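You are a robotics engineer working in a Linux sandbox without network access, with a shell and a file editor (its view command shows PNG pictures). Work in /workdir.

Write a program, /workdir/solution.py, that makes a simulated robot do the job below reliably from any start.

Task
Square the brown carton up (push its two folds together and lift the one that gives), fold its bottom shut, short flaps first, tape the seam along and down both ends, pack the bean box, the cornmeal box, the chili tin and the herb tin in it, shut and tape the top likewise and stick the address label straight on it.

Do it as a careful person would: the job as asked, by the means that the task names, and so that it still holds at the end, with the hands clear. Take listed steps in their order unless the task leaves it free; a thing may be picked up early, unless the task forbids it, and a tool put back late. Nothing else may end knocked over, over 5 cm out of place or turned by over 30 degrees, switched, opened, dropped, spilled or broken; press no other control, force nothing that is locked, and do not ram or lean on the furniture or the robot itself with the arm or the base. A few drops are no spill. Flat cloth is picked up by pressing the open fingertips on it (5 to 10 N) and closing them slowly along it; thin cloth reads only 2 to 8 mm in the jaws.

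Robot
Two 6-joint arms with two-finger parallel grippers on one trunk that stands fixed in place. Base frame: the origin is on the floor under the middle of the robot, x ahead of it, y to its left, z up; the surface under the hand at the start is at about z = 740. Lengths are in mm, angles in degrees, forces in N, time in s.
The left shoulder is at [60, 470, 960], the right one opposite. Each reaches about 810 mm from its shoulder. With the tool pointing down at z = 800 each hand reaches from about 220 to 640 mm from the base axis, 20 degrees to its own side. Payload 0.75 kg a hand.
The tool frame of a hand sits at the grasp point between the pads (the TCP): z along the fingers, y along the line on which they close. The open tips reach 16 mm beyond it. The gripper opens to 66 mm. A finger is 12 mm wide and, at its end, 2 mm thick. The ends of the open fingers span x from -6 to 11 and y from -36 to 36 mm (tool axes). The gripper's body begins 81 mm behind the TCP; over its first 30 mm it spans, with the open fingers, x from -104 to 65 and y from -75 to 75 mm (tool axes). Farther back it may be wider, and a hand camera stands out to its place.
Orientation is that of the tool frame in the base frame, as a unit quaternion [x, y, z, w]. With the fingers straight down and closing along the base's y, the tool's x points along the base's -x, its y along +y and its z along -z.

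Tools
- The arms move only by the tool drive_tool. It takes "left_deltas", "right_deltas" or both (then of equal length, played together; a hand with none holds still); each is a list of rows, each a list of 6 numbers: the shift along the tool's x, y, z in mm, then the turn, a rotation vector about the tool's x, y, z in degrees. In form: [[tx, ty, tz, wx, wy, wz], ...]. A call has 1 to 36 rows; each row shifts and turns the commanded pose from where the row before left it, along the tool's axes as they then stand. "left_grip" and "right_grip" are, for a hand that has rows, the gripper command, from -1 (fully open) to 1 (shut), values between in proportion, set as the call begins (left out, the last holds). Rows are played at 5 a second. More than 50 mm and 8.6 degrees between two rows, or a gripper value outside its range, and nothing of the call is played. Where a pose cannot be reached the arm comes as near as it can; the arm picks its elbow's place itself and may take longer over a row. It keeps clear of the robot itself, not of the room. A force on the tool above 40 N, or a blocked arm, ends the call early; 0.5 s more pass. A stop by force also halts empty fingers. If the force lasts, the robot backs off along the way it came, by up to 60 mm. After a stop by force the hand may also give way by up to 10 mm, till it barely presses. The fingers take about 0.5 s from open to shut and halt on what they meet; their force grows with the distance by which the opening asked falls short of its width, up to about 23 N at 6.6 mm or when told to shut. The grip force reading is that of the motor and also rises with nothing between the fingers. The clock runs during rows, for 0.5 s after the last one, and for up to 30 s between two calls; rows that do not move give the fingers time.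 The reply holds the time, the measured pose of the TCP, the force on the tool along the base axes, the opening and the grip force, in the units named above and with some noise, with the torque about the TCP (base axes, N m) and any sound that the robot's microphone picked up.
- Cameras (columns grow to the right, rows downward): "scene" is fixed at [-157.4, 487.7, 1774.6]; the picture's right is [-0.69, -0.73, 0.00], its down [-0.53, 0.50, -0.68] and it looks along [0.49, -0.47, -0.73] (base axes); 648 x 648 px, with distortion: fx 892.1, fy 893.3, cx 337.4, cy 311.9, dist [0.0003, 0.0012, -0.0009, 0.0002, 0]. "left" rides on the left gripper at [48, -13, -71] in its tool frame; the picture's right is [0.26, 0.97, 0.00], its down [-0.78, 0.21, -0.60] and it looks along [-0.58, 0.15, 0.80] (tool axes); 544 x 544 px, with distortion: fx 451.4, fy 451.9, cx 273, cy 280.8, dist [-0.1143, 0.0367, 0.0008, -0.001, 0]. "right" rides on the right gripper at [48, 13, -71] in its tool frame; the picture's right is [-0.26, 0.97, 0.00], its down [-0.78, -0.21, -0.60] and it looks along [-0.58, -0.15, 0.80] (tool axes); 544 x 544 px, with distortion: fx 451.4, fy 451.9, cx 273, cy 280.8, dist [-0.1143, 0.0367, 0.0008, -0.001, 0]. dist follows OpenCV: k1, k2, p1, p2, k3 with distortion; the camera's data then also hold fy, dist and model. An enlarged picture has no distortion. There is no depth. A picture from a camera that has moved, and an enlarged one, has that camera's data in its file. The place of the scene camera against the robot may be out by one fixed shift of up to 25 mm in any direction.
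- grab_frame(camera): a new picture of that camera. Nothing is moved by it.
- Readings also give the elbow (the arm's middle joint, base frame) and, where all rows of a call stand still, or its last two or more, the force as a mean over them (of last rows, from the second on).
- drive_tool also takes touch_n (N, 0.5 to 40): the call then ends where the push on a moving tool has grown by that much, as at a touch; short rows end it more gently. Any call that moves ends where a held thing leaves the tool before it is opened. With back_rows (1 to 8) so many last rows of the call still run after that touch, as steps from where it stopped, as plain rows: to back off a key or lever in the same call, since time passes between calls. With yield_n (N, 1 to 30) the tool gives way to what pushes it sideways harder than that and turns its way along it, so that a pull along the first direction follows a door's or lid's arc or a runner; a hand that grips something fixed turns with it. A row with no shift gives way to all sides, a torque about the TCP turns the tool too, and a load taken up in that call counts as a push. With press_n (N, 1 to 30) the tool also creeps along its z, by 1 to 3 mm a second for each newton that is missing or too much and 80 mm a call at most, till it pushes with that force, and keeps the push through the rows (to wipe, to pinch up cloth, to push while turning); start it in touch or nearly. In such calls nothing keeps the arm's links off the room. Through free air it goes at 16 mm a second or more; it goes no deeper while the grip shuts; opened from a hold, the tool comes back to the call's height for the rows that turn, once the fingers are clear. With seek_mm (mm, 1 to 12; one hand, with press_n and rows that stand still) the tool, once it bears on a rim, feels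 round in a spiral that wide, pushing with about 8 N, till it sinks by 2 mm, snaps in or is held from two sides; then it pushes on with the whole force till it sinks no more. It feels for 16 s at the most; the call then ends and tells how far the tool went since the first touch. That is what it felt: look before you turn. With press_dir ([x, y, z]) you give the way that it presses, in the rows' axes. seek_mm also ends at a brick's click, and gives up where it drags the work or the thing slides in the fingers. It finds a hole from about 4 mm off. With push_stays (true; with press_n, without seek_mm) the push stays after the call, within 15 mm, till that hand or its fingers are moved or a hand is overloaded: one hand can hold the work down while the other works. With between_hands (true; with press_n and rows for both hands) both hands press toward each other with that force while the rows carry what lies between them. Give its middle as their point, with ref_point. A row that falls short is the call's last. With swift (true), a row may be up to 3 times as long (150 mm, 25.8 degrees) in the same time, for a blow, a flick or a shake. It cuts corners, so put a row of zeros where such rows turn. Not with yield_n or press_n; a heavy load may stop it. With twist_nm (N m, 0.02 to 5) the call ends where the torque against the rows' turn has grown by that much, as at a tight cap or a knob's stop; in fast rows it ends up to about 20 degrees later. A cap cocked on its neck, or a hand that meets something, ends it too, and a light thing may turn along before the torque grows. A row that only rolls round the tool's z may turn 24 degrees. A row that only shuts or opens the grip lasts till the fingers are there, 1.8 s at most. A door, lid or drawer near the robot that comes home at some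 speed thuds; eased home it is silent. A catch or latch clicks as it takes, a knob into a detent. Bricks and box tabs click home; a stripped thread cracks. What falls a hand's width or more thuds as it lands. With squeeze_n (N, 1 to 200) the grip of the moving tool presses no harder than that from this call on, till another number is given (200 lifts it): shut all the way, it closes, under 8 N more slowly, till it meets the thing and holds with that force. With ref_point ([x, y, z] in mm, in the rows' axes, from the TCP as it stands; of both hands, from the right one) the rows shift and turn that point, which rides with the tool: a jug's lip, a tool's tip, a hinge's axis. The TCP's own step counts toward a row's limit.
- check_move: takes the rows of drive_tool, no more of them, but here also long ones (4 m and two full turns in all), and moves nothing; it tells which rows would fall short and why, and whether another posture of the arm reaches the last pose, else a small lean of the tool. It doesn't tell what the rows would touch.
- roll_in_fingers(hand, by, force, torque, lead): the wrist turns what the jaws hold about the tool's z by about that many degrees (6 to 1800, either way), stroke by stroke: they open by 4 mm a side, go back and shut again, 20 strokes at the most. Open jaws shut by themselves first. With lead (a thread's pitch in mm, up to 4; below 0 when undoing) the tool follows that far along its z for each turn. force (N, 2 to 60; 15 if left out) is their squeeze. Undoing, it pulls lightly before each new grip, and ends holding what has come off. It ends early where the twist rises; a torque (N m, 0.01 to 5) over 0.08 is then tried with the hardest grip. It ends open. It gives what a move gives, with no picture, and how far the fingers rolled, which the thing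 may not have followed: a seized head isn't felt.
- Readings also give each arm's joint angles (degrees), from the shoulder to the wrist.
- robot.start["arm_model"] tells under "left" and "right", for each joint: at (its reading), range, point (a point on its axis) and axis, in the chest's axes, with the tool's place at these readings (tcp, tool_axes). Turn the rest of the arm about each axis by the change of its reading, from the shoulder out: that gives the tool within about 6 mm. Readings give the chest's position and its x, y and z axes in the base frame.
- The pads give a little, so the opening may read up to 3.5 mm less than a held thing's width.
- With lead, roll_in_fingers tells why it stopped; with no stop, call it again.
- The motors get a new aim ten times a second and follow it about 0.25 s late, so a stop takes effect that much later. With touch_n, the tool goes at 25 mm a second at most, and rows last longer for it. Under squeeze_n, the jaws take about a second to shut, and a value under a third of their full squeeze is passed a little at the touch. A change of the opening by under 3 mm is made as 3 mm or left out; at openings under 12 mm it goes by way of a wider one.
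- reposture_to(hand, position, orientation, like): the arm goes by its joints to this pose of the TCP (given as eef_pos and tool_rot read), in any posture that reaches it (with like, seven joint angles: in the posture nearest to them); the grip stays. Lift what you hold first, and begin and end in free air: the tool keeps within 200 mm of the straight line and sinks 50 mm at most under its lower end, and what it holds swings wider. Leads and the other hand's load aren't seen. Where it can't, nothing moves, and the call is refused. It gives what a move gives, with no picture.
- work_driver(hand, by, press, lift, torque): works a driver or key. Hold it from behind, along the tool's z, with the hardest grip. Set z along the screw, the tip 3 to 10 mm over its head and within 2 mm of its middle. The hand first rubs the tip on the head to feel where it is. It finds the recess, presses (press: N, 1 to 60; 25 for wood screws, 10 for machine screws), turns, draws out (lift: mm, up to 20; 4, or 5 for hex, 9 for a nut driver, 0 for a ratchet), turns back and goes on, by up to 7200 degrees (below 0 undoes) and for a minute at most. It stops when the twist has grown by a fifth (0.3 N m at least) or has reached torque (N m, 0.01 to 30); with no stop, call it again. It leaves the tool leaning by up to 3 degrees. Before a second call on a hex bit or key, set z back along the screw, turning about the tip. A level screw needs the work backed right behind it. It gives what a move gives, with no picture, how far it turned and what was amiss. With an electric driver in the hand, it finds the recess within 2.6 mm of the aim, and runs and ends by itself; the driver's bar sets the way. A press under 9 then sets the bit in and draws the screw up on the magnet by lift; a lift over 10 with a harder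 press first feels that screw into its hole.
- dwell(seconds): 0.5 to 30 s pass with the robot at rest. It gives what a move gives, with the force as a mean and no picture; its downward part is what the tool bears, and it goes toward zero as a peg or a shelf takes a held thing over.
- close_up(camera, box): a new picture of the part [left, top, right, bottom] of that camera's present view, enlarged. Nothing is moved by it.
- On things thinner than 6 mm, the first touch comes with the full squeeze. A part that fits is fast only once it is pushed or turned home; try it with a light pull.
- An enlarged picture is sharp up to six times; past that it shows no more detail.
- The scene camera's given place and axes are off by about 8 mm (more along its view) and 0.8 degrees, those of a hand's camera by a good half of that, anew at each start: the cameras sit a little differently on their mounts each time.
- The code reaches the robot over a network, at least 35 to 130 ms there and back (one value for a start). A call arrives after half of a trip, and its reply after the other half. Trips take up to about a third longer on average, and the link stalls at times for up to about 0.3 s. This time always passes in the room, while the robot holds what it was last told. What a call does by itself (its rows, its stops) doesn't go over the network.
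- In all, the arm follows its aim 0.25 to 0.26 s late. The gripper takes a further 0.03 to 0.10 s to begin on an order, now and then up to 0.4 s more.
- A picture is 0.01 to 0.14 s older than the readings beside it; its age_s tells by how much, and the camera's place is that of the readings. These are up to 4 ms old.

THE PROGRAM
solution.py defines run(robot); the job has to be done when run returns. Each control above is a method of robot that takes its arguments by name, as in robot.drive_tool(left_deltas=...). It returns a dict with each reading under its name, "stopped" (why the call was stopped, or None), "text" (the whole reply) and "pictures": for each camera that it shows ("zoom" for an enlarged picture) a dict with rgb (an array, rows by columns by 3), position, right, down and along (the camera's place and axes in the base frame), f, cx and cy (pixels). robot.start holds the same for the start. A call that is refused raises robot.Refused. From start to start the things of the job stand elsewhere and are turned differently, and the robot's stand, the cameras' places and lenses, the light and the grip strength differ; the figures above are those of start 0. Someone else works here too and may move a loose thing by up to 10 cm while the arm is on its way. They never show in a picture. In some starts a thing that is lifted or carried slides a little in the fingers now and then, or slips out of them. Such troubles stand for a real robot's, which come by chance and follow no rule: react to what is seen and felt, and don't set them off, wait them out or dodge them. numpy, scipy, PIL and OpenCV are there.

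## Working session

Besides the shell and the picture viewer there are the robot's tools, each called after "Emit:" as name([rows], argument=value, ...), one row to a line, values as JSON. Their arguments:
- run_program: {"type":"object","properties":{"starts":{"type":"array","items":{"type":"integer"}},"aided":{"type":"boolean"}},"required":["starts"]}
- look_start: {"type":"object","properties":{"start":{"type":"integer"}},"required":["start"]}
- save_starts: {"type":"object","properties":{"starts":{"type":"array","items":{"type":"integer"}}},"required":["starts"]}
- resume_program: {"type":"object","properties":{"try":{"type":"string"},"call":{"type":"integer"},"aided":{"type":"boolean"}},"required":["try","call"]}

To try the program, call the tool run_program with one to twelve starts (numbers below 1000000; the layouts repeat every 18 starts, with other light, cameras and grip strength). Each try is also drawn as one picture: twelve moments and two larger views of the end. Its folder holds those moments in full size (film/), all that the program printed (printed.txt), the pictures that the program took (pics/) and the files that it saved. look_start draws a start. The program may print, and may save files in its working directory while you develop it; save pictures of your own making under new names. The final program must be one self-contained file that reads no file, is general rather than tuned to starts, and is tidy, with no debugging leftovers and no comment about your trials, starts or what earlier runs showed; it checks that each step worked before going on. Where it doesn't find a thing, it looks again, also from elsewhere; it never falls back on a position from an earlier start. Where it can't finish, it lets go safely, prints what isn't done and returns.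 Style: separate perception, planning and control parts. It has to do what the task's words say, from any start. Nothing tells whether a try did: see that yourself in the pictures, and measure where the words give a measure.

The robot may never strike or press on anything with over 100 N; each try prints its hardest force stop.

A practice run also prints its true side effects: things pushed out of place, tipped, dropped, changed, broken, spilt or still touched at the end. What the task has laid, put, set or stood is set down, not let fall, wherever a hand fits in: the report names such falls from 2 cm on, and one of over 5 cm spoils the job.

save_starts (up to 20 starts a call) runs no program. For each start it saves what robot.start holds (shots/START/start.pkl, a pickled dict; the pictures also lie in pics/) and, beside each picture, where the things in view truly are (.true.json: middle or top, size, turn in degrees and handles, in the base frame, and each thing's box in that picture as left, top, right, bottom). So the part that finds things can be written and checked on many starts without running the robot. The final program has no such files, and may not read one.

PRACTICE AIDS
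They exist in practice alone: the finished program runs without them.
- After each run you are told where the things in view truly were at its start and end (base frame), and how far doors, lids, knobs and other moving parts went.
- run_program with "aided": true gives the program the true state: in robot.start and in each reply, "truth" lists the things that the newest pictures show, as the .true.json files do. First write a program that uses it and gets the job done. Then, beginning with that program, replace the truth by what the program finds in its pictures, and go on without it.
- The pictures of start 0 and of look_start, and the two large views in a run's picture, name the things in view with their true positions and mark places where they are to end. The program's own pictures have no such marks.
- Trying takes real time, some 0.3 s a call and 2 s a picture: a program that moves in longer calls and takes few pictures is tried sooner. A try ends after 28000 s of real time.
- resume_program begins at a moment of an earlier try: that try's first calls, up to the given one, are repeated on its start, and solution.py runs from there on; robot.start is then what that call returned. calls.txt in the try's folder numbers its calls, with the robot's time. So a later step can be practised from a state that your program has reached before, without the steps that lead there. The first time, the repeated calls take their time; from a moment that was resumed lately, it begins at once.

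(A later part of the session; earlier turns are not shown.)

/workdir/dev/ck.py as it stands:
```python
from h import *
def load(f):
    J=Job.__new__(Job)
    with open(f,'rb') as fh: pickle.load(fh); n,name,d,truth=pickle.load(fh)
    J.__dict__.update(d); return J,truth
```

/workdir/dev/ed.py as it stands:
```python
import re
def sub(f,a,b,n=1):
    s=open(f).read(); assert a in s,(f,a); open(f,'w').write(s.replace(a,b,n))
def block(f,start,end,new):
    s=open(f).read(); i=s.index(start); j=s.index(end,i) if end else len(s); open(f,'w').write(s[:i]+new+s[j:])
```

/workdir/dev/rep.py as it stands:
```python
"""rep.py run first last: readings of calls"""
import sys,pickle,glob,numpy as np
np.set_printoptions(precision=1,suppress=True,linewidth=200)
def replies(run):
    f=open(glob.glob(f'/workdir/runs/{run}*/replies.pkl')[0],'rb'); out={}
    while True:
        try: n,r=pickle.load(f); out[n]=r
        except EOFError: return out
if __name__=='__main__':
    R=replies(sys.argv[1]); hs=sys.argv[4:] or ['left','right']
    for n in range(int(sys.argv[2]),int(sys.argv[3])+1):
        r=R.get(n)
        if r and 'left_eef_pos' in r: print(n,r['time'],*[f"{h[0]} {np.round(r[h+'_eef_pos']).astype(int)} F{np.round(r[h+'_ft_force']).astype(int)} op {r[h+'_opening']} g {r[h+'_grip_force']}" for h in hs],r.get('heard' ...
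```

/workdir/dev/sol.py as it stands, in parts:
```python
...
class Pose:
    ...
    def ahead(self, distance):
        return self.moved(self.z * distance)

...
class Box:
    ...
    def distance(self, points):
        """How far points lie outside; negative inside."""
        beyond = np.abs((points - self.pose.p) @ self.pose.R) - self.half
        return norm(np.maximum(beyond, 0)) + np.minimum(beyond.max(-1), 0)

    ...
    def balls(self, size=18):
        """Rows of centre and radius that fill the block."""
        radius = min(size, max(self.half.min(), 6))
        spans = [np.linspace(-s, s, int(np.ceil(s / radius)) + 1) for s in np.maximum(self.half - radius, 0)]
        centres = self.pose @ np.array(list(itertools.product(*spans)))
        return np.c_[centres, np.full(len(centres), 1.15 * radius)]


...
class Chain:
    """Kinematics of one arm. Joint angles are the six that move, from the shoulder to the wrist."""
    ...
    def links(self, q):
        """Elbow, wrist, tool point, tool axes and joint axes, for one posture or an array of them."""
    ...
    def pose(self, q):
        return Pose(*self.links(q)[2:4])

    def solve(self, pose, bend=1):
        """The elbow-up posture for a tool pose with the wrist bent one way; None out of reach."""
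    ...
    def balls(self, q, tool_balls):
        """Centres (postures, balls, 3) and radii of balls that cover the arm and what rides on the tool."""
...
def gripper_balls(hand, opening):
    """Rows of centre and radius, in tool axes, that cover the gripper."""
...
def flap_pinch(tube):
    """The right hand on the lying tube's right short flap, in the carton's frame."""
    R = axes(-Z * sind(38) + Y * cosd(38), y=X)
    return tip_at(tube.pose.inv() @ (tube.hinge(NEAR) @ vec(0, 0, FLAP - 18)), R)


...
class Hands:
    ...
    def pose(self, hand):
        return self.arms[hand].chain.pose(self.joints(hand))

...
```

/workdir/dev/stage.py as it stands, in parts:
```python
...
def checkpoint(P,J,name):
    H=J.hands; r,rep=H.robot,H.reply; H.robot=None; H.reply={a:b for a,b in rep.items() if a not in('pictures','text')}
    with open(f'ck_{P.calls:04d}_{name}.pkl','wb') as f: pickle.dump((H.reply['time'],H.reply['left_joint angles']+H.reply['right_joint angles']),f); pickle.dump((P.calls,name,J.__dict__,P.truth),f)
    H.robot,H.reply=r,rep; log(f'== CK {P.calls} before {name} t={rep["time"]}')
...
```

Emit:
run_program(starts=[1,2,3,4,5,6,7,8], aided=true)

```text
start 1: the program ran to its end; ended at 242 s after 117 calls; force stops 0; side effects: none; picture: runs/098_start1/film.png
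truly, at the start (base frame, mm): brown carton middle [365.0, -216.0, 742.0], turned -77.0 degrees; bean box middle [518.0, 16.0, 760.0], turned -5.0 degrees; brown carton inside top [322.0, -227.0, 818.0], turned -77.0 degrees; cornmeal box middle [254.0, -4.0, 760.0], turned 1.0 degrees; chili tin middle [287.0, 136.0, 760.0], turned -19.0 degrees; herb tin middle [430.0, 96.0, 760.0], turned -35.0 degrees; address label middle [535.0, 144.0, 815.0], turned -88.0 degrees; brown carton left wall middle [357.0, -182.0, 748.0], turned to 2.0 degrees (shut 90.0, open 0.0); brown carton back wall middle [400.0, -362.0, 751.0], turned to 178.0 degrees (shut 90.0, open 0.0); brown carton front top flap middle [452.0, -196.0, 742.0], turned to 0.0 degrees (shut 90.0, open 0.0); brown carton left top flap middle [440.0, -163.0, 748.0], turned to 0.0 degrees (shut 90.0, open 0.0); brown carton back top flap middle [487.0, -342.0, 751.0], turned to 0.0 degrees (shut 90.0, open 0.0); brown carton front bottom flap middle [279.0, -237.0, 742.0], turned to 0.0 degrees (shut 90.0, open 0.0); brown carton left bottom flap middle [275.0, -202.0, 748.0], turned to 0.0 degrees (shut 90.0, open 0.0); brown carton back bottom flap middle [314.0, -383.0, 751.0], turned to 0.0 degrees (shut 90.0, open 0.0); label feeder middle [561.0, 145.0, 777.0], turned -88.0 degrees
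truly, at the end (base frame, mm): brown carton middle [368.0, -229.0, 742.0], turned -75.0 degrees; bean box middle [403.0, 192.0, 760.0], turned 0.0 degrees; cornmeal box middle [533.0, 281.0, 760.0], turned 0.0 degrees; chili tin middle [287.0, 136.0, 760.0], turned -19.0 degrees; herb tin middle [430.0, 96.0, 760.0], turned -35.0 degrees; address label middle [535.0, 144.0, 815.0], turned -88.0 degrees; brown carton back bottom flap middle [281.0, -248.0, 895.0], turned to 0.0 degrees (shut 90.0, open 0.0); brown carton back wall middle [366.0, -225.0, 895.0], turned to 88.4 degrees (shut 90.0, open 0.0); brown carton right bottom flap middle [314.0, -357.0, 819.0], turned to 0.0 degrees (shut 90.0, open 0.0); wooden tray middle [347.0, 390.0, 752.0], turned -90.0 degrees; brown carton right wall middle [396.0, -335.0, 819.0], turned to 91.6 degrees (shut 90.0, open 0.0); brown carton left bottom flap middle [256.0, -141.0, 819.0], turned to -0.0 degrees (shut 90.0, open 0.0); brown carton back top flap middle [452.0, -202.0, 895.0], turned to 0.0 degrees (shut 90.0, open 0.0); brown carton front bottom flap middle [282.0, -252.0, 742.0], turned to 0.0 degrees (shut 90.0, open 0.0); brown carton left wall middle [338.0, -119.0, 819.0], turned to 91.6 degrees (shut 90.0, open 0.0); brown carton left top flap middle [420.0, -97.0, 819.0], turned to -0.0 degrees (shut 90.0, open 0.0)
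truly, parts that move: brown carton left wall turns from 90 (shut) to 0 (open) degrees: 2 at the start, 2 to 135 on the way, 91.6 at the end; brown carton back wall turns from 90 (shut) to 0 (open) degrees: 178 at the start, 45 to 178 on the way, 88.4 at the end; brown carton front top flap turns from 90 (shut) to 0 (open) degrees: 0 at the start, 0 to 0.1 on the way, 0.1 at the end; brown carton left top flap turns from 90 (shut) to 0 (open) degrees: 0 at the start, 0 to 0 on the way, -0 at the end; brown carton back top flap turns from 90 (shut) to 0 (open) degrees: 0 at the start, 0 to 0 on the way, 0 at the end; brown carton front bottom flap turns from 90 (shut) to 0 (open) degrees: 0 at the start, 0 to 0 on the way, 0 at the end; brown carton left bottom flap turns from 90 (shut) to 0 (open) degrees: 0 at the start, 0 to 0 on the way, -0 at the end; brown carton back bottom flap turns from 90 (shut) to 0 (open) degrees: 0 at the start, 0 to 0 on the way, 0 at the end

start 2: the program ran to its end; ended at 1321 s after 752 calls; force stops 0; side effects: none; picture: runs/098_start2/film.png
truly, at the start (base frame, mm): brown carton middle [372.0, -157.0, 742.0], turned -90.0 degrees; bean box middle [282.0, 28.0, 760.0], turned 0.0 degrees; brown carton inside top [327.0, -157.0, 818.0], turned -90.0 degrees; cornmeal box middle [417.0, 28.0, 760.0], turned 0.0 degrees; chili tin middle [256.0, 201.0, 760.0], turned -3.0 degrees; herb tin middle [346.0, 165.0, 760.0], turned -170.0 degrees; address label middle [502.0, 143.0, 815.0], turned -90.0 degrees; brown carton left wall middle [372.0, -122.0, 748.0], turned to 2.0 degrees (shut 90.0, open 0.0); brown carton left bottom flap middle [287.0, -122.0, 748.0], turned to 0.0 degrees (shut 90.0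, open 0.0); brown carton front bottom flap middle [283.0, -157.0, 742.0], turned to 0.0 degrees (shut 90.0, open 0.0); brown carton left top flap middle [457.0, -122.0, 748.0], turned to 0.0 degrees (shut 90.0, open 0.0); brown carton front top flap middle [461.0, -157.0, 742.0], turned to 0.0 degrees (shut 90.0, open 0.0); brown carton back wall middle [372.0, -307.0, 751.0], turned to 178.0 degrees (shut 90.0, open 0.0); brown carton back bottom flap middle [283.0, -307.0, 751.0], turned to 0.0 degrees (shut 90.0, open 0.0); brown carton back top flap middle [461.0, -307.0, 751.0], turned to 0.0 degrees (shut 90.0, open 0.0); label feeder middle [528.0, 143.0, 777.0], turned -90.0 degrees
truly, at the end (base frame, mm): brown carton middle [430.0, -85.0, 792.0], turned -3.0 degrees; address label middle [432.0, -127.0, 845.0], turned -89.0 degrees; red tape gun middle [419.0, -548.0, 769.0], turned 3.0 degrees; wooden tray middle [347.0, 390.0, 752.0], turned -90.0 degrees; brown carton back wall middle [423.0, -238.0, 792.0], turned to 90.4 degrees (shut 90.0, open 0.0); brown carton back top flap middle [425.0, -200.0, 843.0], turned to 90.3 degrees (shut 90.0, open 0.0); brown carton left top flap middle [353.0, -157.0, 839.0], turned to 90.0 degrees (shut 90.0, open 0.0); brown carton right top flap middle [500.0, -165.0, 839.0], turned to 90.0 degrees (shut 90.0, open 0.0); brown carton left wall middle [315.0, -155.0, 792.0], turned to 89.6 degrees (shut 90.0, open 0.0); brown carton front top flap middle [428.0, -123.0, 843.0], turned to 90.3 degrees (shut 90.0, open 0.0)
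truly, parts that move: brown carton left wall turns from 90 (shut) to 0 (open) degrees: 2 at the start, 2 to 135 on the way, 89.6 at the end; brown carton left bottom flap turns from 90 (shut) to 0 (open) degrees: 0 at the start, 0 to 140.2 on the way, 89.7 at the end; brown carton front bottom flap turns from 90 (shut) to 0 (open) degrees: 0 at the start, 0 to 90.4 on the way, 90 at the end; brown carton left top flap turns from 90 (shut) to 0 (open) degrees: 0 at the start, 0 to 129 on the way, 90 at the end; brown carton front top flap turns from 90 (shut) to 0 (open) degrees: 0 at the start, -54.3 to 90.4 on the way, 90.3 at the end; brown carton back wall turns from 90 (shut) to 0 (open) degrees: 178 at the start, 45 to 178 on the way, 90.4 at the end; brown carton back bottom flap turns from 90 (shut) to 0 (open) degrees: 0 at the start, -1.2 to 90.4 on the way, 90 at the end; brown carton back top flap turns from 90 (shut) to 0 (open) degrees: 0 at the start, -62.1 to 90.4 on the way, 90.3 at the end

start 3: the program ran to its end; ended at 400 s after 176 calls; force stops 0; side effects: parcel front bottom is still touched; parcel back bottom is still touched; picture: runs/098_start3/film.png
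truly, at the start (base frame, mm): brown carton middle [365.0, -110.0, 742.0], turned -66.0 degrees; bean box middle [329.0, 82.0, 760.0], turned -11.0 degrees; brown carton inside top [325.0, -129.0, 818.0], turned -66.0 degrees; cornmeal box middle [521.0, 149.0, 760.0], turned 30.0 degrees; chili tin middle [279.0, 164.0, 760.0], turned -9.0 degrees; herb tin middle [402.0, 196.0, 760.0], turned 37.0 degrees; address label middle [636.0, 141.0, 815.0], turned -90.0 degrees; brown carton left wall middle [351.0, -78.0, 748.0], turned to 2.0 degrees (shut 90.0, open 0.0); brown carton left bottom flap middle [273.0, -113.0, 748.0], turned to 0.0 degrees (shut 90.0, open 0.0); brown carton front bottom flap middle [284.0, -147.0, 742.0], turned to 0.0 degrees (shut 90.0, open 0.0); brown carton left top flap middle [428.0, -43.0, 748.0], turned to 0.0 degrees (shut 90.0, open 0.0); brown carton front top flap middle [446.0, -74.0, 742.0], turned to 0.0 degrees (shut 90.0, open 0.0); brown carton back wall middle [427.0, -247.0, 751.0], turned to 178.0 degrees (shut 90.0, open 0.0); brown carton back bottom flap middle [346.0, -284.0, 751.0], turned to 0.0 degrees (shut 90.0, open 0.0); brown carton back top flap middle [508.0, -210.0, 751.0], turned to 0.0 degrees (shut 90.0, open 0.0); brown carton right wall middle [442.0, -279.0, 744.0], turned to 2.0 degrees (shut 90.0, open 0.0)
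truly, at the end (base frame, mm): brown carton middle [387.0, -59.0, 866.0], turned 171.0 degrees; bean box middle [308.0, 271.0, 760.0], turned 0.0 degrees; brown carton inside top [375.0, -135.0, 911.0], turned 171.0 degrees; cornmeal box middle [521.0, 149.0, 760.0], turned 30.0 degrees; chili tin middle [279.0, 164.0, 760.0], turned -9.0 degrees; address label middle [636.0, 141.0, 815.0], turned -90.0 degrees; brown carton back bottom flap middle [367.0, -173.0, 924.0], turned to 79.5 degrees (shut 90.0, open 0.0); brown carton front bottom flap middle [381.0, -96.0, 925.0], turned to 78.5 degrees (shut 90.0, open 0.0); brown carton right bottom flap middle [301.0, -124.0, 914.0], turned to 89.2 degrees (shut 90.0, open 0.0); brown carton left bottom flap middle [447.0, -145.0, 914.0], turned to 89.1 degrees (shut 90.0, open 0.0); brown carton back wall middle [361.0, -210.0, 866.0], turned to 90.9 degrees (shut 90.0, open 0.0); brown carton right wall middle [263.0, -118.0, 866.0], turned to 89.1 degrees (shut 90.0, open 0.0); brown carton left wall middle [484.0, -152.0, 866.0], turned to 89.1 degrees (shut 90.0, open 0.0); brown carton front top flap middle [386.0, -62.0, 778.0], turned to 4.2 degrees (shut 90.0, open 0.0); brown carton back top flap middle [361.0, -210.0, 778.0], turned to 0.1 degrees (shut 90.0, open 0.0); brown carton right top flap middle [263.0, -118.0, 781.0], turned to 0.0 degrees (shut 90.0, open 0.0)
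truly, parts that move: brown carton left wall turns from 90 (shut) to 0 (open) degrees: 2 at the start, 2 to 135 on the way, 89.1 at the end; brown carton left bottom flap turns from 90 (shut) to 0 (open) degrees: 0 at the start, 0 to 140.7 on the way, 89.1 at the end; brown carton front bottom flap turns from 90 (shut) to 0 (open) degrees: 0 at the start, 0 to 90.3 on the way, 78.5 at the end; brown carton left top flap turns from 90 (shut) to 0 (open) degrees: 0 at the start, 0 to 0 on the way, 0 at the end; brown carton front top flap turns from 90 (shut) to 0 (open) degrees: 0 at the start, -1.3 to 4.2 on the way, 4.2 at the end; brown carton back wall turns from 90 (shut) to 0 (open) degrees: 178 at the start, 45 to 178 on the way, 90.9 at the end; brown carton back bottom flap turns from 90 (shut) to 0 (open) degrees: 0 at the start, -0.2 to 79.5 on the way, 79.5 at the end; brown carton back top flap turns from 90 (shut) to 0 (open) degrees: 0 at the start, 0 to 4.3 on the way, 0.1 at the end

start 4: the program ran to its end; ended at 1220 s after 713 calls; force stops 0; side effects: parcel back top is still touched; parcel front top is still touched; parcel gun is still touched; picture: runs/098_start4/film.png
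truly, at the start (base frame, mm): bean box middle [255.0, -3.0, 760.0], turned -8.0 degrees; brown carton inside top [307.0, -214.0, 818.0], turned -90.0 degrees; cornmeal box middle [392.0, -54.0, 760.0], turned 1.0 degrees; chili tin middle [574.0, -107.0, 760.0], turned -88.0 degrees; herb tin middle [253.0, 78.0, 760.0], turned 3.0 degrees; address label middle [557.0, 100.0, 815.0], turned -95.0 degrees; brown carton left wall middle [352.0, -179.0, 748.0], turned to 2.0 degrees (shut 90.0, open 0.0); brown carton left top flap middle [437.0, -180.0, 748.0], turned to 0.0 degrees (shut 90.0, open 0.0); brown carton left bottom flap middle [267.0, -179.0, 748.0], turned to 0.0 degrees (shut 90.0, open 0.0); brown carton front top flap middle [441.0, -215.0, 742.0], turned to 0.0 degrees (shut 90.0, open 0.0); brown carton front bottom flap middle [263.0, -214.0, 742.0], turned to 0.0 degrees (shut 90.0, open 0.0); brown carton back wall middle [352.0, -364.0, 751.0], turned to 178.0 degrees (shut 90.0, open 0.0); label feeder middle [583.0, 98.0, 777.0], turned -95.0 degrees; brown carton back top flap middle [440.0, -365.0, 751.0], turned to 0.0 degrees (shut 90.0, open 0.0); brown carton back bottom flap middle [263.0, -364.0, 751.0], turned to 0.0 degrees (shut 90.0, open 0.0); wooden tray middle [347.0, 340.0, 752.0], turned -90.0 degrees
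truly, at the end (base frame, mm): brown carton middle [418.0, -86.0, 792.0], turned -7.0 degrees; cornmeal box middle [361.0, -196.0, 767.0], turned 171.0 degrees; address label middle [557.0, 100.0, 815.0], turned -95.0 degrees; brown carton front top flap middle [413.0, -124.0, 843.0], turned to 90.3 degrees (shut 90.0, open 0.0); brown carton back top flap middle [405.0, -201.0, 843.0], turned to 90.3 degrees (shut 90.0, open 0.0); brown carton right top flap middle [483.0, -171.0, 839.0], turned to 90.0 degrees (shut 90.0, open 0.0); red tape gun middle [176.0, -131.0, 899.0], turned -8.0 degrees; brown carton left top flap middle [336.0, -154.0, 839.0], turned to 90.0 degrees (shut 90.0, open 0.0); brown carton back wall middle [401.0, -239.0, 792.0], turned to 90.4 degrees (shut 90.0, open 0.0); brown carton right wall middle [521.0, -176.0, 792.0], turned to 89.6 degrees (shut 90.0, open 0.0); brown carton back bottom flap middle [405.0, -201.0, 742.0], turned to 90.0 degrees (shut 90.0, open 0.0); brown carton left wall middle [298.0, -150.0, 792.0], turned to 89.6 degrees (shut 90.0, open 0.0); label feeder middle [583.0, 98.0, 777.0], turned -95.0 degrees; leaflet middle [735.0, -305.0, 873.0], turned -89.0 degrees
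truly, parts that move: brown carton left wall turns from 90 (shut) to 0 (open) degrees: 2 at the start, 2 to 135 on the way, 89.6 at the end; brown carton left top flap turns from 90 (shut) to 0 (open) degrees: 0 at the start, 0 to 131.9 on the way, 90 at the end; brown carton left bottom flap turns from 90 (shut) to 0 (open) degrees: 0 at the start, 0 to 141 on the way, 89.7 at the end; brown carton front top flap turns from 90 (shut) to 0 (open) degrees: 0 at the start, -53.7 to 90.4 on the way, 90.3 at the end; brown carton front bottom flap turns from 90 (shut) to 0 (open) degrees: 0 at the start, 0 to 90.4 on the way, 90 at the end; brown carton back wall turns from 90 (shut) to 0 (open) degrees: 178 at the start, 45 to 178 on the way, 90.4 at the end; brown carton back top flap turns from 90 (shut) to 0 (open) degrees: 0 at the start, -62.6 to 90.4 on the way, 90.3 at the end; brown carton back bottom flap turns from 90 (shut) to 0 (open) degrees: 0 at the start, -1.5 to 90.4 on the way, 90 at the end

start 5: the program ran to its end; ended at 482 s after 255 calls; force stops 0; side effects: none; picture: runs/098_start5/film.png
truly, at the start (base frame, mm): brown carton middle [422.0, -258.0, 742.0], turned -90.0 degrees; bean box middle [341.0, -88.0, 760.0], turned 34.0 degrees; brown carton inside top [377.0, -258.0, 818.0], turned -90.0 degrees; cornmeal box middle [589.0, -109.0, 760.0], turned -98.0 degrees; chili tin middle [325.0, 66.0, 760.0], turned -14.0 degrees; herb tin middle [412.0, 49.0, 760.0], turned -84.0 degrees; address label middle [552.0, 43.0, 815.0], turned -90.0 degrees; brown carton left bottom flap middle [337.0, -222.0, 748.0], turned to 0.0 degrees (shut 90.0, open 0.0); brown carton front bottom flap middle [333.0,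 -258.0, 742.0], turned to 0.0 degrees (shut 90.0, open 0.0); brown carton left wall middle [422.0, -222.0, 748.0], turned to 2.0 degrees (shut 90.0, open 0.0); brown carton back bottom flap middle [333.0, -407.0, 751.0], turned to 0.0 degrees (shut 90.0, open 0.0); brown carton back wall middle [422.0, -407.0, 751.0], turned to 178.0 degrees (shut 90.0, open 0.0); brown carton left top flap middle [507.0, -222.0, 748.0], turned to 0.0 degrees (shut 90.0, open 0.0); brown carton front top flap middle [511.0, -258.0, 742.0], turned to 0.0 degrees (shut 90.0, open 0.0); label feeder middle [578.0, 42.0, 777.0], turned -90.0 degrees; brown carton back top flap middle [511.0, -407.0, 751.0], turned to 0.0 degrees (shut 90.0, open 0.0)
truly, at the end (base frame, mm): brown carton middle [394.0, -225.0, 742.0], turned -89.0 degrees; bean box middle [578.0, 181.0, 760.0], turned 0.0 degrees; cornmeal box middle [574.0, 291.0, 760.0], turned -90.0 degrees; chili tin middle [313.0, 108.0, 760.0], turned -15.0 degrees; herb tin middle [404.0, 119.0, 760.0], turned -84.0 degrees; address label middle [552.0, 43.0, 815.0], turned -90.0 degrees; brown carton right bottom flap middle [311.0, -337.0, 819.0], turned to 0.0 degrees (shut 90.0, open 0.0); brown carton back bottom flap middle [305.0, -223.0, 895.0], turned to 0.0 degrees (shut 90.0, open 0.0); brown carton front bottom flap middle [305.0, -228.0, 742.0], turned to 0.0 degrees (shut 90.0, open 0.0); brown carton back wall middle [393.0, -221.0, 895.0], turned to 88.3 degrees (shut 90.0, open 0.0); wooden tray middle [397.0, 290.0, 752.0], turned -90.0 degrees; brown carton left bottom flap middle [306.0, -113.0, 819.0], turned to 0.0 degrees (shut 90.0, open 0.0); brown carton right top flap middle [481.0, -333.0, 819.0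], turned to 0.0 degrees (shut 90.0, open 0.0); brown carton left wall middle [391.0, -111.0, 819.0], turned to 91.7 degrees (shut 90.0, open 0.0); brown carton back top flap middle [482.0, -218.0, 895.0], turned to 0.0 degrees (shut 90.0, open 0.0)
truly, parts that move: brown carton left bottom flap turns from 90 (shut) to 0 (open) degrees: 0 at the start, 0 to 0 on the way, 0 at the end; brown carton front bottom flap turns from 90 (shut) to 0 (open) degrees: 0 at the start, 0 to 0 on the way, 0 at the end; brown carton left wall turns from 90 (shut) to 0 (open) degrees: 2 at the start, 2 to 135 on the way, 91.7 at the end; brown carton back bottom flap turns from 90 (shut) to 0 (open) degrees: 0 at the start, 0 to 0 on the way, 0 at the end; brown carton back wall turns from 90 (shut) to 0 (open) degrees: 178 at the start, 45 to 178 on the way, 88.3 at the end; brown carton left top flap turns from 90 (shut) to 0 (open) degrees: 0 at the start, 0 to 0 on the way, 0 at the end; brown carton front top flap turns from 90 (shut) to 0 (open) degrees: 0 at the start, 0 to 0.1 on the way, 0.1 at the end; brown carton back top flap turns from 90 (shut) to 0 (open) degrees: 0 at the start, 0 to 0 on the way, 0 at the end

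start 6: the program ran to its end; ended at 380 s after 171 calls; force stops 0; side effects: parcel front bottom is still touched; parcel back bottom is still touched; picture: runs/098_start6/film.png
truly, at the start (base frame, mm): brown carton middle [348.0, -165.0, 742.0], turned -91.0 degrees; bean box middle [293.0, 29.0, 760.0], turned 0.0 degrees; brown carton inside top [304.0, -164.0, 818.0], turned -91.0 degrees; cornmeal box middle [432.0, 4.0, 760.0], turned 0.0 degrees; chili tin middle [451.0, 149.0, 760.0], turned 173.0 degrees; herb tin middle [284.0, 175.0, 760.0], turned 56.0 degrees; address label middle [556.0, 135.0, 815.0], turned -112.0 degrees; brown carton left wall middle [349.0, -130.0, 748.0], turned to 2.0 degrees (shut 90.0, open 0.0); brown carton left bottom flap middle [264.0, -128.0, 748.0], turned to 0.0 degrees (shut 90.0, open 0.0); brown carton front bottom flap middle [260.0, -163.0, 742.0], turned to 0.0 degrees (shut 90.0, open 0.0); brown carton left top flap middle [434.0, -132.0, 748.0], turned to 0.0 degrees (shut 90.0, open 0.0); brown carton front top flap middle [437.0, -167.0, 742.0], turned to 0.0 degrees (shut 90.0, open 0.0); brown carton back wall middle [345.0, -315.0, 751.0], turned to 178.0 degrees (shut 90.0, open 0.0); brown carton back bottom flap middle [256.0, -313.0, 751.0], turned to 0.0 degrees (shut 90.0, open 0.0); brown carton back top flap middle [433.0, -317.0, 751.0], turned to 0.0 degrees (shut 90.0, open 0.0); brown carton right wall middle [344.0, -350.0, 744.0], turned to 2.0 degrees (shut 90.0, open 0.0)
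truly, at the end (base frame, mm): brown carton middle [394.0, -73.0, 866.0], turned 174.0 degrees; bean box middle [369.0, 134.0, 760.0], turned 91.0 degrees; brown carton inside top [385.0, -149.0, 911.0], turned 174.0 degrees; cornmeal box middle [498.0, 263.0, 760.0], turned 31.0 degrees; chili tin middle [451.0, 149.0, 760.0], turned 173.0 degrees; herb tin middle [284.0, 175.0, 760.0], turned 56.0 degrees; address label middle [556.0, 135.0, 815.0], turned -112.0 degrees; brown carton front bottom flap middle [389.0, -110.0, 922.0], turned to 82.6 degrees (shut 90.0, open 0.0); brown carton back bottom flap middle [375.0, -187.0, 922.0], turned to 82.5 degrees (shut 90.0, open 0.0); brown carton left bottom flap middle [456.0, -155.0, 914.0], turned to 89.5 degrees (shut 90.0, open 0.0); brown carton right bottom flap middle [309.0, -142.0, 914.0], turned to 89.5 degrees (shut 90.0, open 0.0); brown carton back wall middle [371.0, -225.0, 866.0], turned to 92.2 degrees (shut 90.0, open 0.0); brown carton left wall middle [493.0, -161.0, 866.0], turned to 87.8 degrees (shut 90.0, open 0.0); brown carton right wall middle [271.0, -136.0, 866.0], turned to 87.8 degrees (shut 90.0, open 0.0); brown carton front top flap middle [393.0, -75.0, 778.0], turned to 4.0 degrees (shut 90.0, open 0.0); brown carton back top flap middle [371.0, -224.0, 778.0], turned to 0.4 degrees (shut 90.0, open 0.0)
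truly, parts that move: brown carton left wall turns from 90 (shut) to 0 (open) degrees: 2 at the start, 2 to 135 on the way, 87.8 at the end; brown carton left bottom flap turns from 90 (shut) to 0 (open) degrees: 0 at the start, 0 to 140.7 on the way, 89.5 at the end; brown carton front bottom flap turns from 90 (shut) to 0 (open) degrees: 0 at the start, 0 to 90.3 on the way, 82.6 at the end; brown carton left top flap turns from 90 (shut) to 0 (open) degrees: 0 at the start, 0 to 0 on the way, 0 at the end; brown carton front top flap turns from 90 (shut) to 0 (open) degrees: 0 at the start, -1.2 to 4 on the way, 4 at the end; brown carton back wall turns from 90 (shut) to 0 (open) degrees: 178 at the start, 45 to 178 on the way, 92.2 at the end; brown carton back bottom flap turns from 90 (shut) to 0 (open) degrees: 0 at the start, -0.2 to 82.6 on the way, 82.5 at the end; brown carton back top flap turns from 90 (shut) to 0 (open) degrees: 0 at the start, 0 to 2.2 on the way, 0.4 at the end

start 7: the program ran to its end; ended at 459 s after 207 calls; force stops 0; side effects: parcel front bottom is still touched; parcel back bottom is still touched; picture: runs/098_start7/film.png
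truly, at the start (base frame, mm): brown carton middle [436.0, -179.0, 742.0], turned -114.0 degrees; bean box middle [323.0, -5.0, 760.0], turned 1.0 degrees; brown carton inside top [395.0, -161.0, 818.0], turned -114.0 degrees; cornmeal box middle [574.0, 22.0, 760.0], turned -19.0 degrees; chili tin middle [454.0, 194.0, 760.0], turned -90.0 degrees; herb tin middle [465.0, 45.0, 760.0], turned 145.0 degrees; address label middle [552.0, 143.0, 815.0], turned -90.0 degrees; brown carton left bottom flap middle [373.0, -112.0, 748.0], turned to 0.0 degrees (shut 90.0, open 0.0); brown carton front bottom flap middle [355.0, -142.0, 742.0], turned to 0.0 degrees (shut 90.0, open 0.0); brown carton left wall middle [450.0, -147.0, 748.0], turned to 2.0 degrees (shut 90.0, open 0.0); brown carton back bottom flap middle [293.0, -279.0, 751.0], turned to 0.0 degrees (shut 90.0, open 0.0); brown carton back wall middle [374.0, -316.0, 751.0], turned to 178.0 degrees (shut 90.0, open 0.0); brown carton right bottom flap middle [282.0, -312.0, 744.0], turned to -0.0 degrees (shut 90.0, open 0.0); brown carton left top flap middle [528.0, -182.0, 748.0], turned to 0.0 degrees (shut 90.0, open 0.0); brown carton front top flap middle [517.0, -216.0, 742.0], turned to 0.0 degrees (shut 90.0, open 0.0); brown carton right wall middle [359.0, -348.0, 744.0], turned to 2.0 degrees (shut 90.0, open 0.0)
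truly, at the end (base frame, mm): brown carton middle [383.0, -54.0, 866.0], turned 169.0 degrees; bean box middle [329.0, 133.0, 760.0], turned 30.0 degrees; brown carton inside top [368.0, -130.0, 911.0], turned 169.0 degrees; cornmeal box middle [593.0, 287.0, 760.0], turned -36.0 degrees; chili tin middle [454.0, 194.0, 760.0], turned -90.0 degrees; herb tin middle [470.0, 120.0, 760.0], turned 143.0 degrees; address label middle [552.0, 143.0, 815.0], turned -90.0 degrees; brown carton back bottom flap middle [363.0, -169.0, 924.0], turned to 80.1 degrees (shut 90.0, open 0.0); brown carton front bottom flap middle [376.0, -91.0, 923.0], turned to 80.6 degrees (shut 90.0, open 0.0); brown carton right bottom flap middle [297.0, -115.0, 914.0], turned to 89.2 degrees (shut 90.0, open 0.0); brown carton left bottom flap middle [441.0, -145.0, 914.0], turned to 89.2 degrees (shut 90.0, open 0.0); brown carton back wall middle [355.0, -206.0, 866.0], turned to 89.2 degrees (shut 90.0, open 0.0); brown carton right wall middle [260.0, -108.0, 866.0], turned to 90.8 degrees (shut 90.0, open 0.0); brown carton left wall middle [479.0, -152.0, 866.0], turned to 90.8 degrees (shut 90.0, open 0.0); brown carton right top flap middle [260.0, -108.0, 782.0], turned to 0.0 degrees (shut 90.0, open 0.0); brown carton front top flap middle [383.0, -56.0, 778.0], turned to 1.7 degrees (shut 90.0, open 0.0)
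truly, parts that move: brown carton left bottom flap turns from 90 (shut) to 0 (open) degrees: 0 at the start, 0 to 139.1 on the way, 89.2 at the end; brown carton front bottom flap turns from 90 (shut) to 0 (open) degrees: 0 at the start, 0 to 90.3 on the way, 80.6 at the end; brown carton left wall turns from 90 (shut) to 0 (open) degrees: 2 at the start, 2 to 135 on the way, 90.8 at the end; brown carton back bottom flap turns from 90 (shut) to 0 (open) degrees: 0 at the start, -1.8 to 80.2 on the way, 80.1 at the end; brown carton back wall turns from 90 (shut) to 0 (open) degrees: 178 at the start, 45 to 178 on the way, 89.2 at the end; brown carton right bottom flap turns from 90 (shut) to 0 (open) degrees: -0 at the start, -2.5 to 140 on the way, 89.2 at the end; brown carton left top flap turns from 90 (shut) to 0 (open) degrees: 0 at the start, 0 to 0 on the way, 0 at the end; brown carton front top flap turns from 90 (shut) to 0 (open) degrees: 0 at the start, -0.8 to 1.7 on the way, 1.7 at the end

start 8: the program ran to its end; ended at 247 s after 124 calls; force stops 0; side effects: none; picture: runs/098_start8/film.png
truly, at the start (base frame, mm): brown carton middle [358.0, -148.0, 742.0], turned -72.0 degrees; bean box middle [332.0, 81.0, 760.0], turned 31.0 degrees; brown carton inside top [315.0, -162.0, 818.0], turned -72.0 degrees; cornmeal box middle [551.0, 53.0, 760.0], turned -38.0 degrees; chili tin middle [286.0, 200.0, 760.0], turned -13.0 degrees; herb tin middle [469.0, 187.0, 760.0], turned -32.0 degrees; address label middle [573.0, 202.0, 815.0], turned -89.0 degrees; brown carton left bottom flap middle [266.0, -141.0, 748.0], turned to 0.0 degrees (shut 90.0, open 0.0); label feeder middle [599.0, 202.0, 777.0], turned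 -89.0 degrees; brown carton left wall middle [347.0, -115.0, 748.0], turned to 2.0 degrees (shut 90.0, open 0.0); brown carton front bottom flap middle [273.0, -176.0, 742.0], turned to 0.0 degrees (shut 90.0, open 0.0); wooden tray middle [397.0, 440.0, 752.0], turned -90.0 degrees; brown carton left top flap middle [428.0, -89.0, 748.0], turned to 0.0 degrees (shut 90.0, open 0.0); brown carton front top flap middle [442.0, -121.0, 742.0], turned to 0.0 degrees (shut 90.0, open 0.0); brown carton back bottom flap middle [319.0, -318.0, 751.0], turned to 0.0 degrees (shut 90.0, open 0.0); brown carton back wall middle [403.0, -291.0, 751.0], turned to 178.0 degrees (shut 90.0, open 0.0)
truly, at the end (base frame, mm): brown carton middle [393.0, -217.0, 742.0], turned -88.0 degrees; bean box middle [377.0, 174.0, 760.0], turned 89.0 degrees; cornmeal box middle [551.0, 53.0, 760.0], turned -38.0 degrees; chili tin middle [286.0, 200.0, 760.0], turned -13.0 degrees; herb tin middle [469.0, 187.0, 760.0], turned -32.0 degrees; address label middle [573.0, 202.0, 815.0], turned -89.0 degrees; brown carton right bottom flap middle [312.0, -329.0, 819.0], turned to 0.0 degrees (shut 90.0, open 0.0); brown carton back bottom flap middle [305.0, -215.0, 895.0], turned to 0.0 degrees (shut 90.0, open 0.0); wooden tray middle [397.0, 440.0, 752.0], turned -90.0 degrees; brown carton front bottom flap middle [305.0, -220.0, 742.0], turned to 0.1 degrees (shut 90.0, open 0.0); brown carton right wall middle [397.0, -327.0, 819.0], turned to 91.7 degrees (shut 90.0, open 0.0); brown carton back wall middle [393.0, -212.0, 895.0], turned to 88.3 degrees (shut 90.0, open 0.0); brown carton left bottom flap middle [305.0, -105.0, 819.0], turned to 0.0 degrees (shut 90.0, open 0.0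); brown carton right top flap middle [482.0, -324.0, 819.0], turned to 0.0 degrees (shut 90.0, open 0.0); brown carton left wall middle [390.0, -103.0, 819.0], turned to 91.7 degrees (shut 90.0, open 0.0); brown carton back top flap middle [482.0, -210.0, 895.0], turned to 0.0 degrees (shut 90.0, open 0.0)
truly, parts that move: brown carton left bottom flap turns from 90 (shut) to 0 (open) degrees: 0 at the start, 0 to 0 on the way, 0 at the end; brown carton left wall turns from 90 (shut) to 0 (open) degrees: 2 at the start, 2 to 135 on the way, 91.7 at the end; brown carton front bottom flap turns from 90 (shut) to 0 (open) degrees: 0 at the start, 0 to 0.1 on the way, 0.1 at the end; brown carton left top flap turns from 90 (shut) to 0 (open) degrees: 0 at the start, 0 to 0 on the way, 0 at the end; brown carton front top flap turns from 90 (shut) to 0 (open) degrees: 0 at the start, 0 to 0 on the way, 0 at the end; brown carton back bottom flap turns from 90 (shut) to 0 (open) degrees: 0 at the start, 0 to 0 on the way, 0 at the end; brown carton back wall turns from 90 (shut) to 0 (open) degrees: 178 at the start, 45 to 178 on the way, 88.3 at the end; brown carton right bottom flap turns from 90 (shut) to 0 (open) degrees: -0 at the start, -0 to -0 on the way, 0 at the end
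```

```bash
cd /workdir; ./sum 098 contrasts
```

```text
--- 1: == CK 115 before 04stand t=235.8
  RETRY no free way for the right arm ['stand:1696', 'travel:1405', 'route:843']
TROUBLE stand no free way for the right arm ['attempt:1571', 'rc:45', 'recover:1576', 'attempt:1569', 'stand:1696', 'travel:1405', 'route:843']
real time 247 cpu 27
--- 2: == CK 749 before 16finish t=1311.1
  contrasts 9 6 7 8 13 24 39 52 63 71 75 79 71 77 79 81 81 83 83 nan nan nan nan nan 31 31 34 46 38 30 | bare {'T': 0, 'F': 0, 'N': 0}
  contrasts -0 0 1 8 14 27 42 55 65 71 74 77 0 0 0 81 82 82 84 nan nan nan nan nan 38 38 38 0 -0 3 0 0 3 | bare {'T': 3, 'F': 0, 'N': 3}
  contrasts 8 5 7 9 14 26 42 55 63 71 74 78 70 76 79 81 82 83 82 nan nan nan nan nan 36 36 39 41 36 37 | bare {'T': 0, 'F': 0, 'N': 0}
ALL DONE 1320.5
real time 1452 cpu 49
--- 3: == CK 163 before 06fold_longs t=358.5
  STOP 175 stopped in row 11 (left hand): the arm was blocked (hand on something outside); the commanded pose is now the measured one
  RETRY stopped in row 11 (left hand): the arm was blocked (hand on something outside); the commanded pose is now the measured one ['fold_longs:1771', 'move:1309', 'play:1330']
TROUBLE fold_longs stopped in row 11 (left hand): the arm was blocked (hand on something outside); the commanded pose is now the measured one ['attempt:1571', 'rc:45', 'recover:1576', 'attempt:1569', 
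real time 367 cpu 27
--- 4: == CK 567 before 14tape t=1060.1
  contrasts 24 23 21 21 28 35 45 53 59 65 70 72 53 49 50 65 56 45 | bare {'T': 0, 'F': 0, 'N': 0}
  OOR 712 row 1 (row 1: the arm would meet the robot's body; short by 5.0 mm and 0.0 degrees)
  RETRY right hand out of reach, approached as far as the arm can ['tape:1917', 'tape_near_end:1883', 'roll:30', 'roll:1824', 'move:1309', 'play:1330']
TROUBLE tape right hand out of reach, approached as far as the arm can ['attempt:1571', 'rc:45', 'recover:1576', 'attempt:1569', 'tape:1917', 'tape_near_end:1883', 'roll:30', 'roll:1824', 'move:1309',
real time 1389 cpu 52
--- 5: == CK 252 before 04stand t=473.3
  RETRY the bean box is not in the hand ['make_room:1594', '<genexpr>:1594', 'bring:1541', 'shift:1526', 'pick:1499', 'check_hold:1506']
  OOR 254 row 20 (row 20: the arm would meet the robot's body; short by 13.0 mm and 6.0 degrees)
  RETRY right hand out of reach, approached as far as the arm can ['stand:1696', 'travel:1406', 'move:1309', 'play:1330']
TROUBLE stand right hand out of reach, approached as far as the arm can ['attempt:1571', 'rc:45', 'recover:1576', 'attempt:1569', 'stand:1696', 'travel:1406', 'move:1309', 'play:1330']
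real time 423 cpu 44
--- 6: == CK 158 before 06fold_longs t=340.4
  STOP 170 stopped in row 11 (left hand): the arm was blocked; the commanded pose is now the measured one
  RETRY stopped in row 11 (left hand): the arm was blocked; the commanded pose is now the measured one ['fold_longs:1771', 'move:1309', 'play:1330']
TROUBLE fold_longs stopped in row 11 (left hand): the arm was blocked; the commanded pose is now the measured one ['attempt:1571', 'rc:45', 'recover:1576', 'attempt:1569', 'fold_longs:1771', 'move:130
real time 351 cpu 26
--- 7: == CK 194 before 06fold_longs t=418.8
  RETRY the herb tin is not in the hand ['make_room:1594', '<genexpr>:1594', 'bring:1535', 'shift:1526', 'pick:1499', 'check_hold:1506']
  STOP 206 stopped in row 11 (left hand): the arm was blocked (hand on something outside); the commanded pose is now the measured one
  RETRY stopped in row 11 (left hand): the arm was blocked (hand on something outside); the commanded pose is now the measured one ['fold_longs:1771', 'move:1309', 'play:1330']
TROUBLE fold_longs stopped in row 11 (left hand): the arm was blocked (hand on something outside); the commanded pose is now the measured one ['attempt:1571', 'rc:45', 'recover:1576', 'attempt:1569', 
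real time 420 cpu 30
--- 8: == CK 121 before 04stand t=238.6
  OOR 123 row 21 (row 21: the arm would meet the robot's body; short by 15.0 mm and 7.0 degrees)
  RETRY right hand out of reach, approached as far as the arm can ['stand:1696', 'travel:1406', 'move:1309', 'play:1330']
TROUBLE stand right hand out of reach, approached as far as the arm can ['attempt:1571', 'rc:45', 'recover:1576', 'attempt:1569', 'stand:1696', 'travel:1406', 'move:1309', 'play:1330']
real time 243 cpu 24
```

```bash
cd /workdir
sed -n '1768,1773p' dev/sol.py; ./py dev/rep.py 098_start3 170 176 | cut -c1-200;  ./py dev/rep.py 098_start6 167 170 | cut -c1-200; ls runs/098_start2/film
```

```text
        self.travel("right", flap_push(carton, RIGHT, carton.upper[RIGHT], -25), 0)
        hands.move({"right": push(RIGHT, carton.upper[RIGHT], 50, 6) + push(RIGHT, 55, 88, 3)}, step=8)
        hands.call("dwell", seconds=3)
        hands.move({"left": push(LEFT, 70, 45, -5) + [flap_push(carton, LEFT, 45, -70).moved(carton.pose.y * 50)]})
        self.scene.carton = carton.with_flaps({LEFT: 60, RIGHT: 76, FAR: 88, NEAR: 88})
        self.hold_down(self.sight_carton(["left"]), -55)
170 379.1 l [ 344 -123  995] F[-2  6  6] op 0.0 g 20.8 r [ 367 -285 1041] F[2 3 0] op 66.0 g 0.0  
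171 382.2 l [ 342 -147  940] F[-1  2  6] op 0.0 g 21.0 r [ 367 -285 1040] F[2 2 2] op 66.0 g 0.0  
172 387.9 l [ 341 -147  940] F[0 0 5] op 0.0 g 21.4 r [ 390 -222 1030] F[0 0 2] op 0.0 g 26.1  
173 393.1 l [ 343 -144  922] F[ 0  3 -1] op 0.0 g 20.8 r [ 402 -156  947] F[-6 -7 16] op 0.0 g 25.4  
174 396.8 l [ 343 -143  922] F[0 5 2] op 0.0 g 20.6 r [ 402 -156  947] F[-6 -8 16] op 0.0 g 25.9  
175 399.6 l [ 342 -111  938] F[-2  3  3] op 0.0 g 20.5 r [ 398 -150  940] F[ 0 -1  1] op 0.0 g 25.5  stopped in row 11 (left hand): the arm was blocked (hand on something outside); 
167 368.3 l [ 349 -158  937] F[-1  1  5] op 0.0 g 12.8 r [ 406 -239 1027] F[1 0 1] op 0.0 g 19.4  
168 373.5 l [ 351 -154  922] F[-1  5  2] op 0.0 g 13.4 r [ 416 -168  949] F[-6 -7 20] op 0.0 g 19.7  
169 377.1 l [ 351 -154  922] F[-1  5  3] op 0.0 g 13.0 r [ 416 -168  949] F[-6 -6 19] op 0.0 g 19.4  
170 379.8 l [ 350 -116  935] F[-1  0  1] op 0.0 g 13.4 r [ 415 -164  938] F[-1 -1  2] op 0.0 g 18.9  stopped in row 11 (left hand): the arm was blocked; the commanded pose is now th
00_0s.png
01_44s.png
02_89s.png
03_147s.png
04_210s.png
05_310s.png
06_433s.png
07_597s.png
08_822s.png
09_964s.png
10_1128s.png
11_1321s.png
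```

View /workdir/runs/098_start2/film.png

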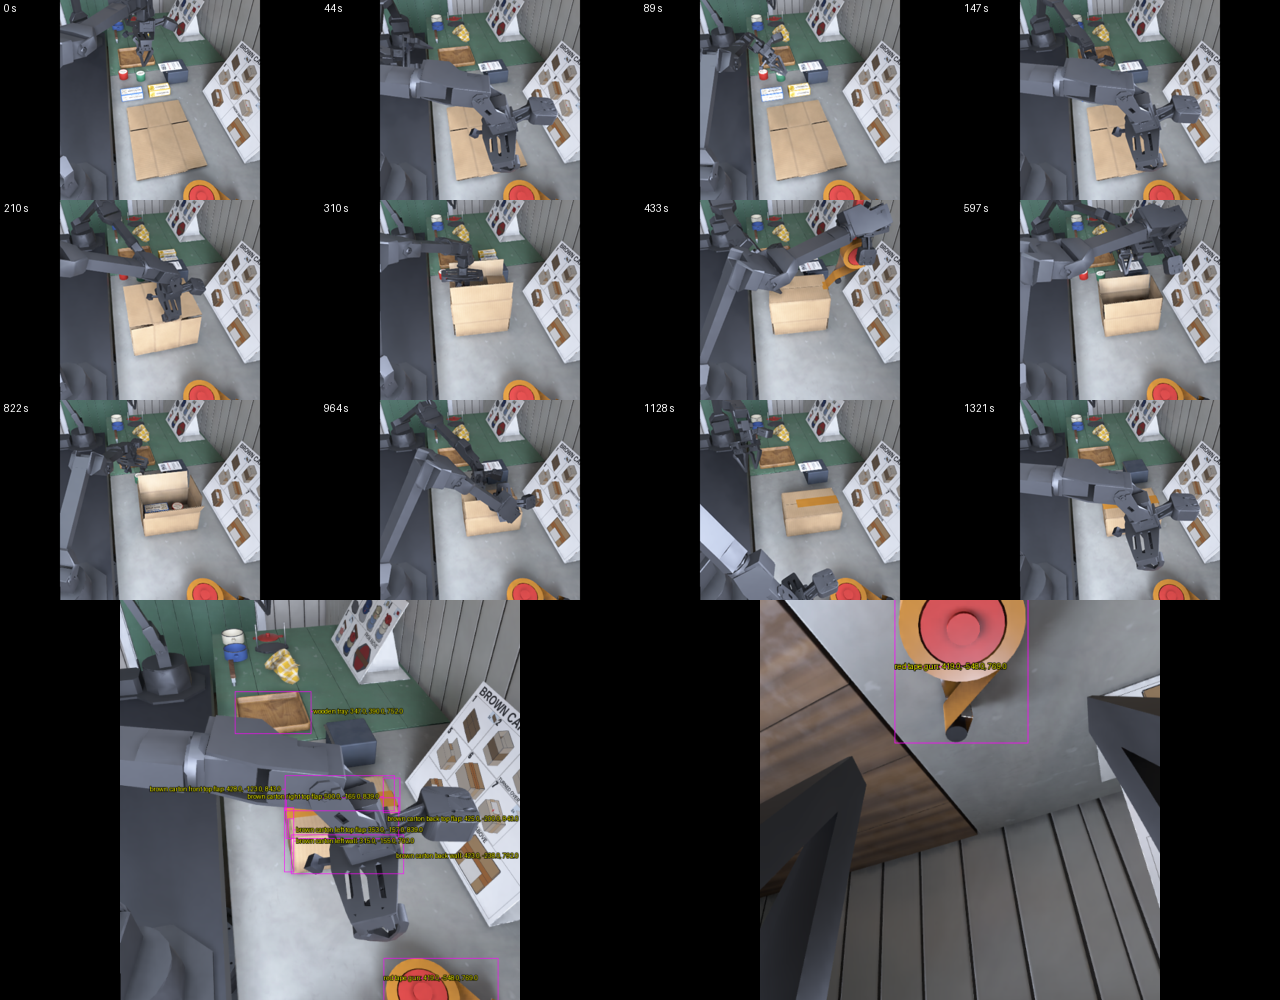

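```bash
cd /workdir; cat > dev/t_a.py <<'E'
from ck import *
from rep import replies
import glob
for run,n in (('098_start5',254),('098_start8',123),('098_start4',712)):
    r=replies(run)[n]; q=np.delete(vec(*r['right_joint angles']),2); c=Chain('right'); e,w,p,R,_=c.links(q)
    print(run,q,'wrist',w,'tcp',p,'z',R[:,2].round(2),'x',R[:,0].round(2))
    cen,rad=c.balls(q,gripper_balls('right',r['right_opening'])); d=PLATFORM.distance(cen[0])-rad; print('  platform',d.min().round(1),cen[0][d.argmin()])
for f in sorted(glob.glob('/workdir/runs/09[68]*/ck_*04stand.pkl')):
    J,t=load(f); K=J.scene.carton; T=K.pose@flap_pinch(K); c=J.arms['right'].chain
    print(f[14:25],J.sites.tube.p[:2],round(J.sites.tube.yaw),T.p,c.solve(T.ahead(-50)),c.solve(T))
E
./py dev/t_a.py
```

```text
098_start5 [ 69.1 -38.9 150.    7.3  84.2 -19.5] wrist [ 109.3 -340.9 1123.1] tcp [  67.  -380.7  931.7] z [-0.2 -0.2 -1. ] x [-0.  -1.   0.2]
  platform 81.7 [  86.2 -384.2  915.7]
098_start8 [ 68.5 -34.9 148.6   2.4  83.9 -19. ] wrist [ 115.8 -328.4 1119.7] tcp [  85.9 -381.5  929.3] z [-0.1 -0.3 -0.9] x [-0.  -1.   0.3]
  platform 80.7 [ 105.9 -385.8  914.7]
098_start4 [ 99.7  16.9 152.8  45.3 -70.3  92.6] wrist [  26.6 -274.6  934.4] tcp [ 134.5 -111.8  891.8] z [ 0.5  0.8 -0.2] x [-0.8  0.6  0.2]
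  platform 4.3 [  75.1 -182.4  851.3]
096_start0/ [ 419.1 -200. ] 0 [ 304.2 -317.7  832.7] [ 58.9 -13.3 155.1 -66.1  34.8 113.3] [ 51.2   0.2 153.7 -90.7  28.3 134.3]
096_start1/ [ 400. -200.] 0 [ 289.8 -317.   832.7] [ 63.6 -14.3 155.8 -63.2  38.2 115.2] [ 55.1  -1.  154.9 -86.5  30.4 134.5]
096_start2/ [ 368.3 -200. ] -1 [ 258.5 -317.3  832.7] [ 73.2 -17.2 158.8 -60.1  42.3 119.2] [ 63.2  -3.1 158.8 -84.   33.  138.2]
098_start1/ [ 376.1 -219.8] 13 [ 293.5 -363.3  832.7] [ 38.6 -29.7 166.7 -63.1  16.2  81.4] [  33.3   -8.5  164.5 -137.2   16.8  153.3]
098_start2/ [ 368.3 -200. ] -1 [ 257.5 -316.6  832.7] [ 73.8 -16.8 158.6 -59.7  42.9 119.7] [ 63.7  -3.  158.6 -83.   33.4 138.2]
098_start3/ [ 385. -200.] 0 [ 280.3 -318.3  832.7] [ 66.3 -15.4 156.8 -62.1  39.6 116.3] [ 57.3  -1.9 156.2 -85.5  31.3 135.5]
098_start4/ [ 400. -200.] 0 [ 283.1 -318.   832.7] [ 65.2 -15.3 157.  -63.3  38.3 115.9] [ 56.3  -1.5 156.2 -87.6  30.5 136. ]
098_start5/ [ 385. -220.] 0 [ 281.9 -338.   832.7] [ 62.  -19.5 160.5 -64.2  36.6 113.3] [ 52.5  -4.  159.7 -93.4  28.7 138.2]
098_start6/ [ 348.5 -200. ] -2 [ 232.  -316.8  832.7] [ 83.3 -17.7 158.8 -54.3  48.8 124. ] [ 72.3  -4.6 159.9 -74.8  37.4 139.1]
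098_start7/ [ 400. -200.] 0 [ 282.6 -321.6  832.7] [ 64.7 -16.8 157.5 -62.5  38.4 114.2] [ 55.7  -2.8 156.8 -87.1  30.2 134.7]
098_start8/ [ 400. -200.] 0 [ 296.3 -327.7  832.7] [ 58.6 -16.  158.3 -67.7  33.5 113.3] [ 50.3  -1.2 156.8 -96.4  27.3 138.1]
```

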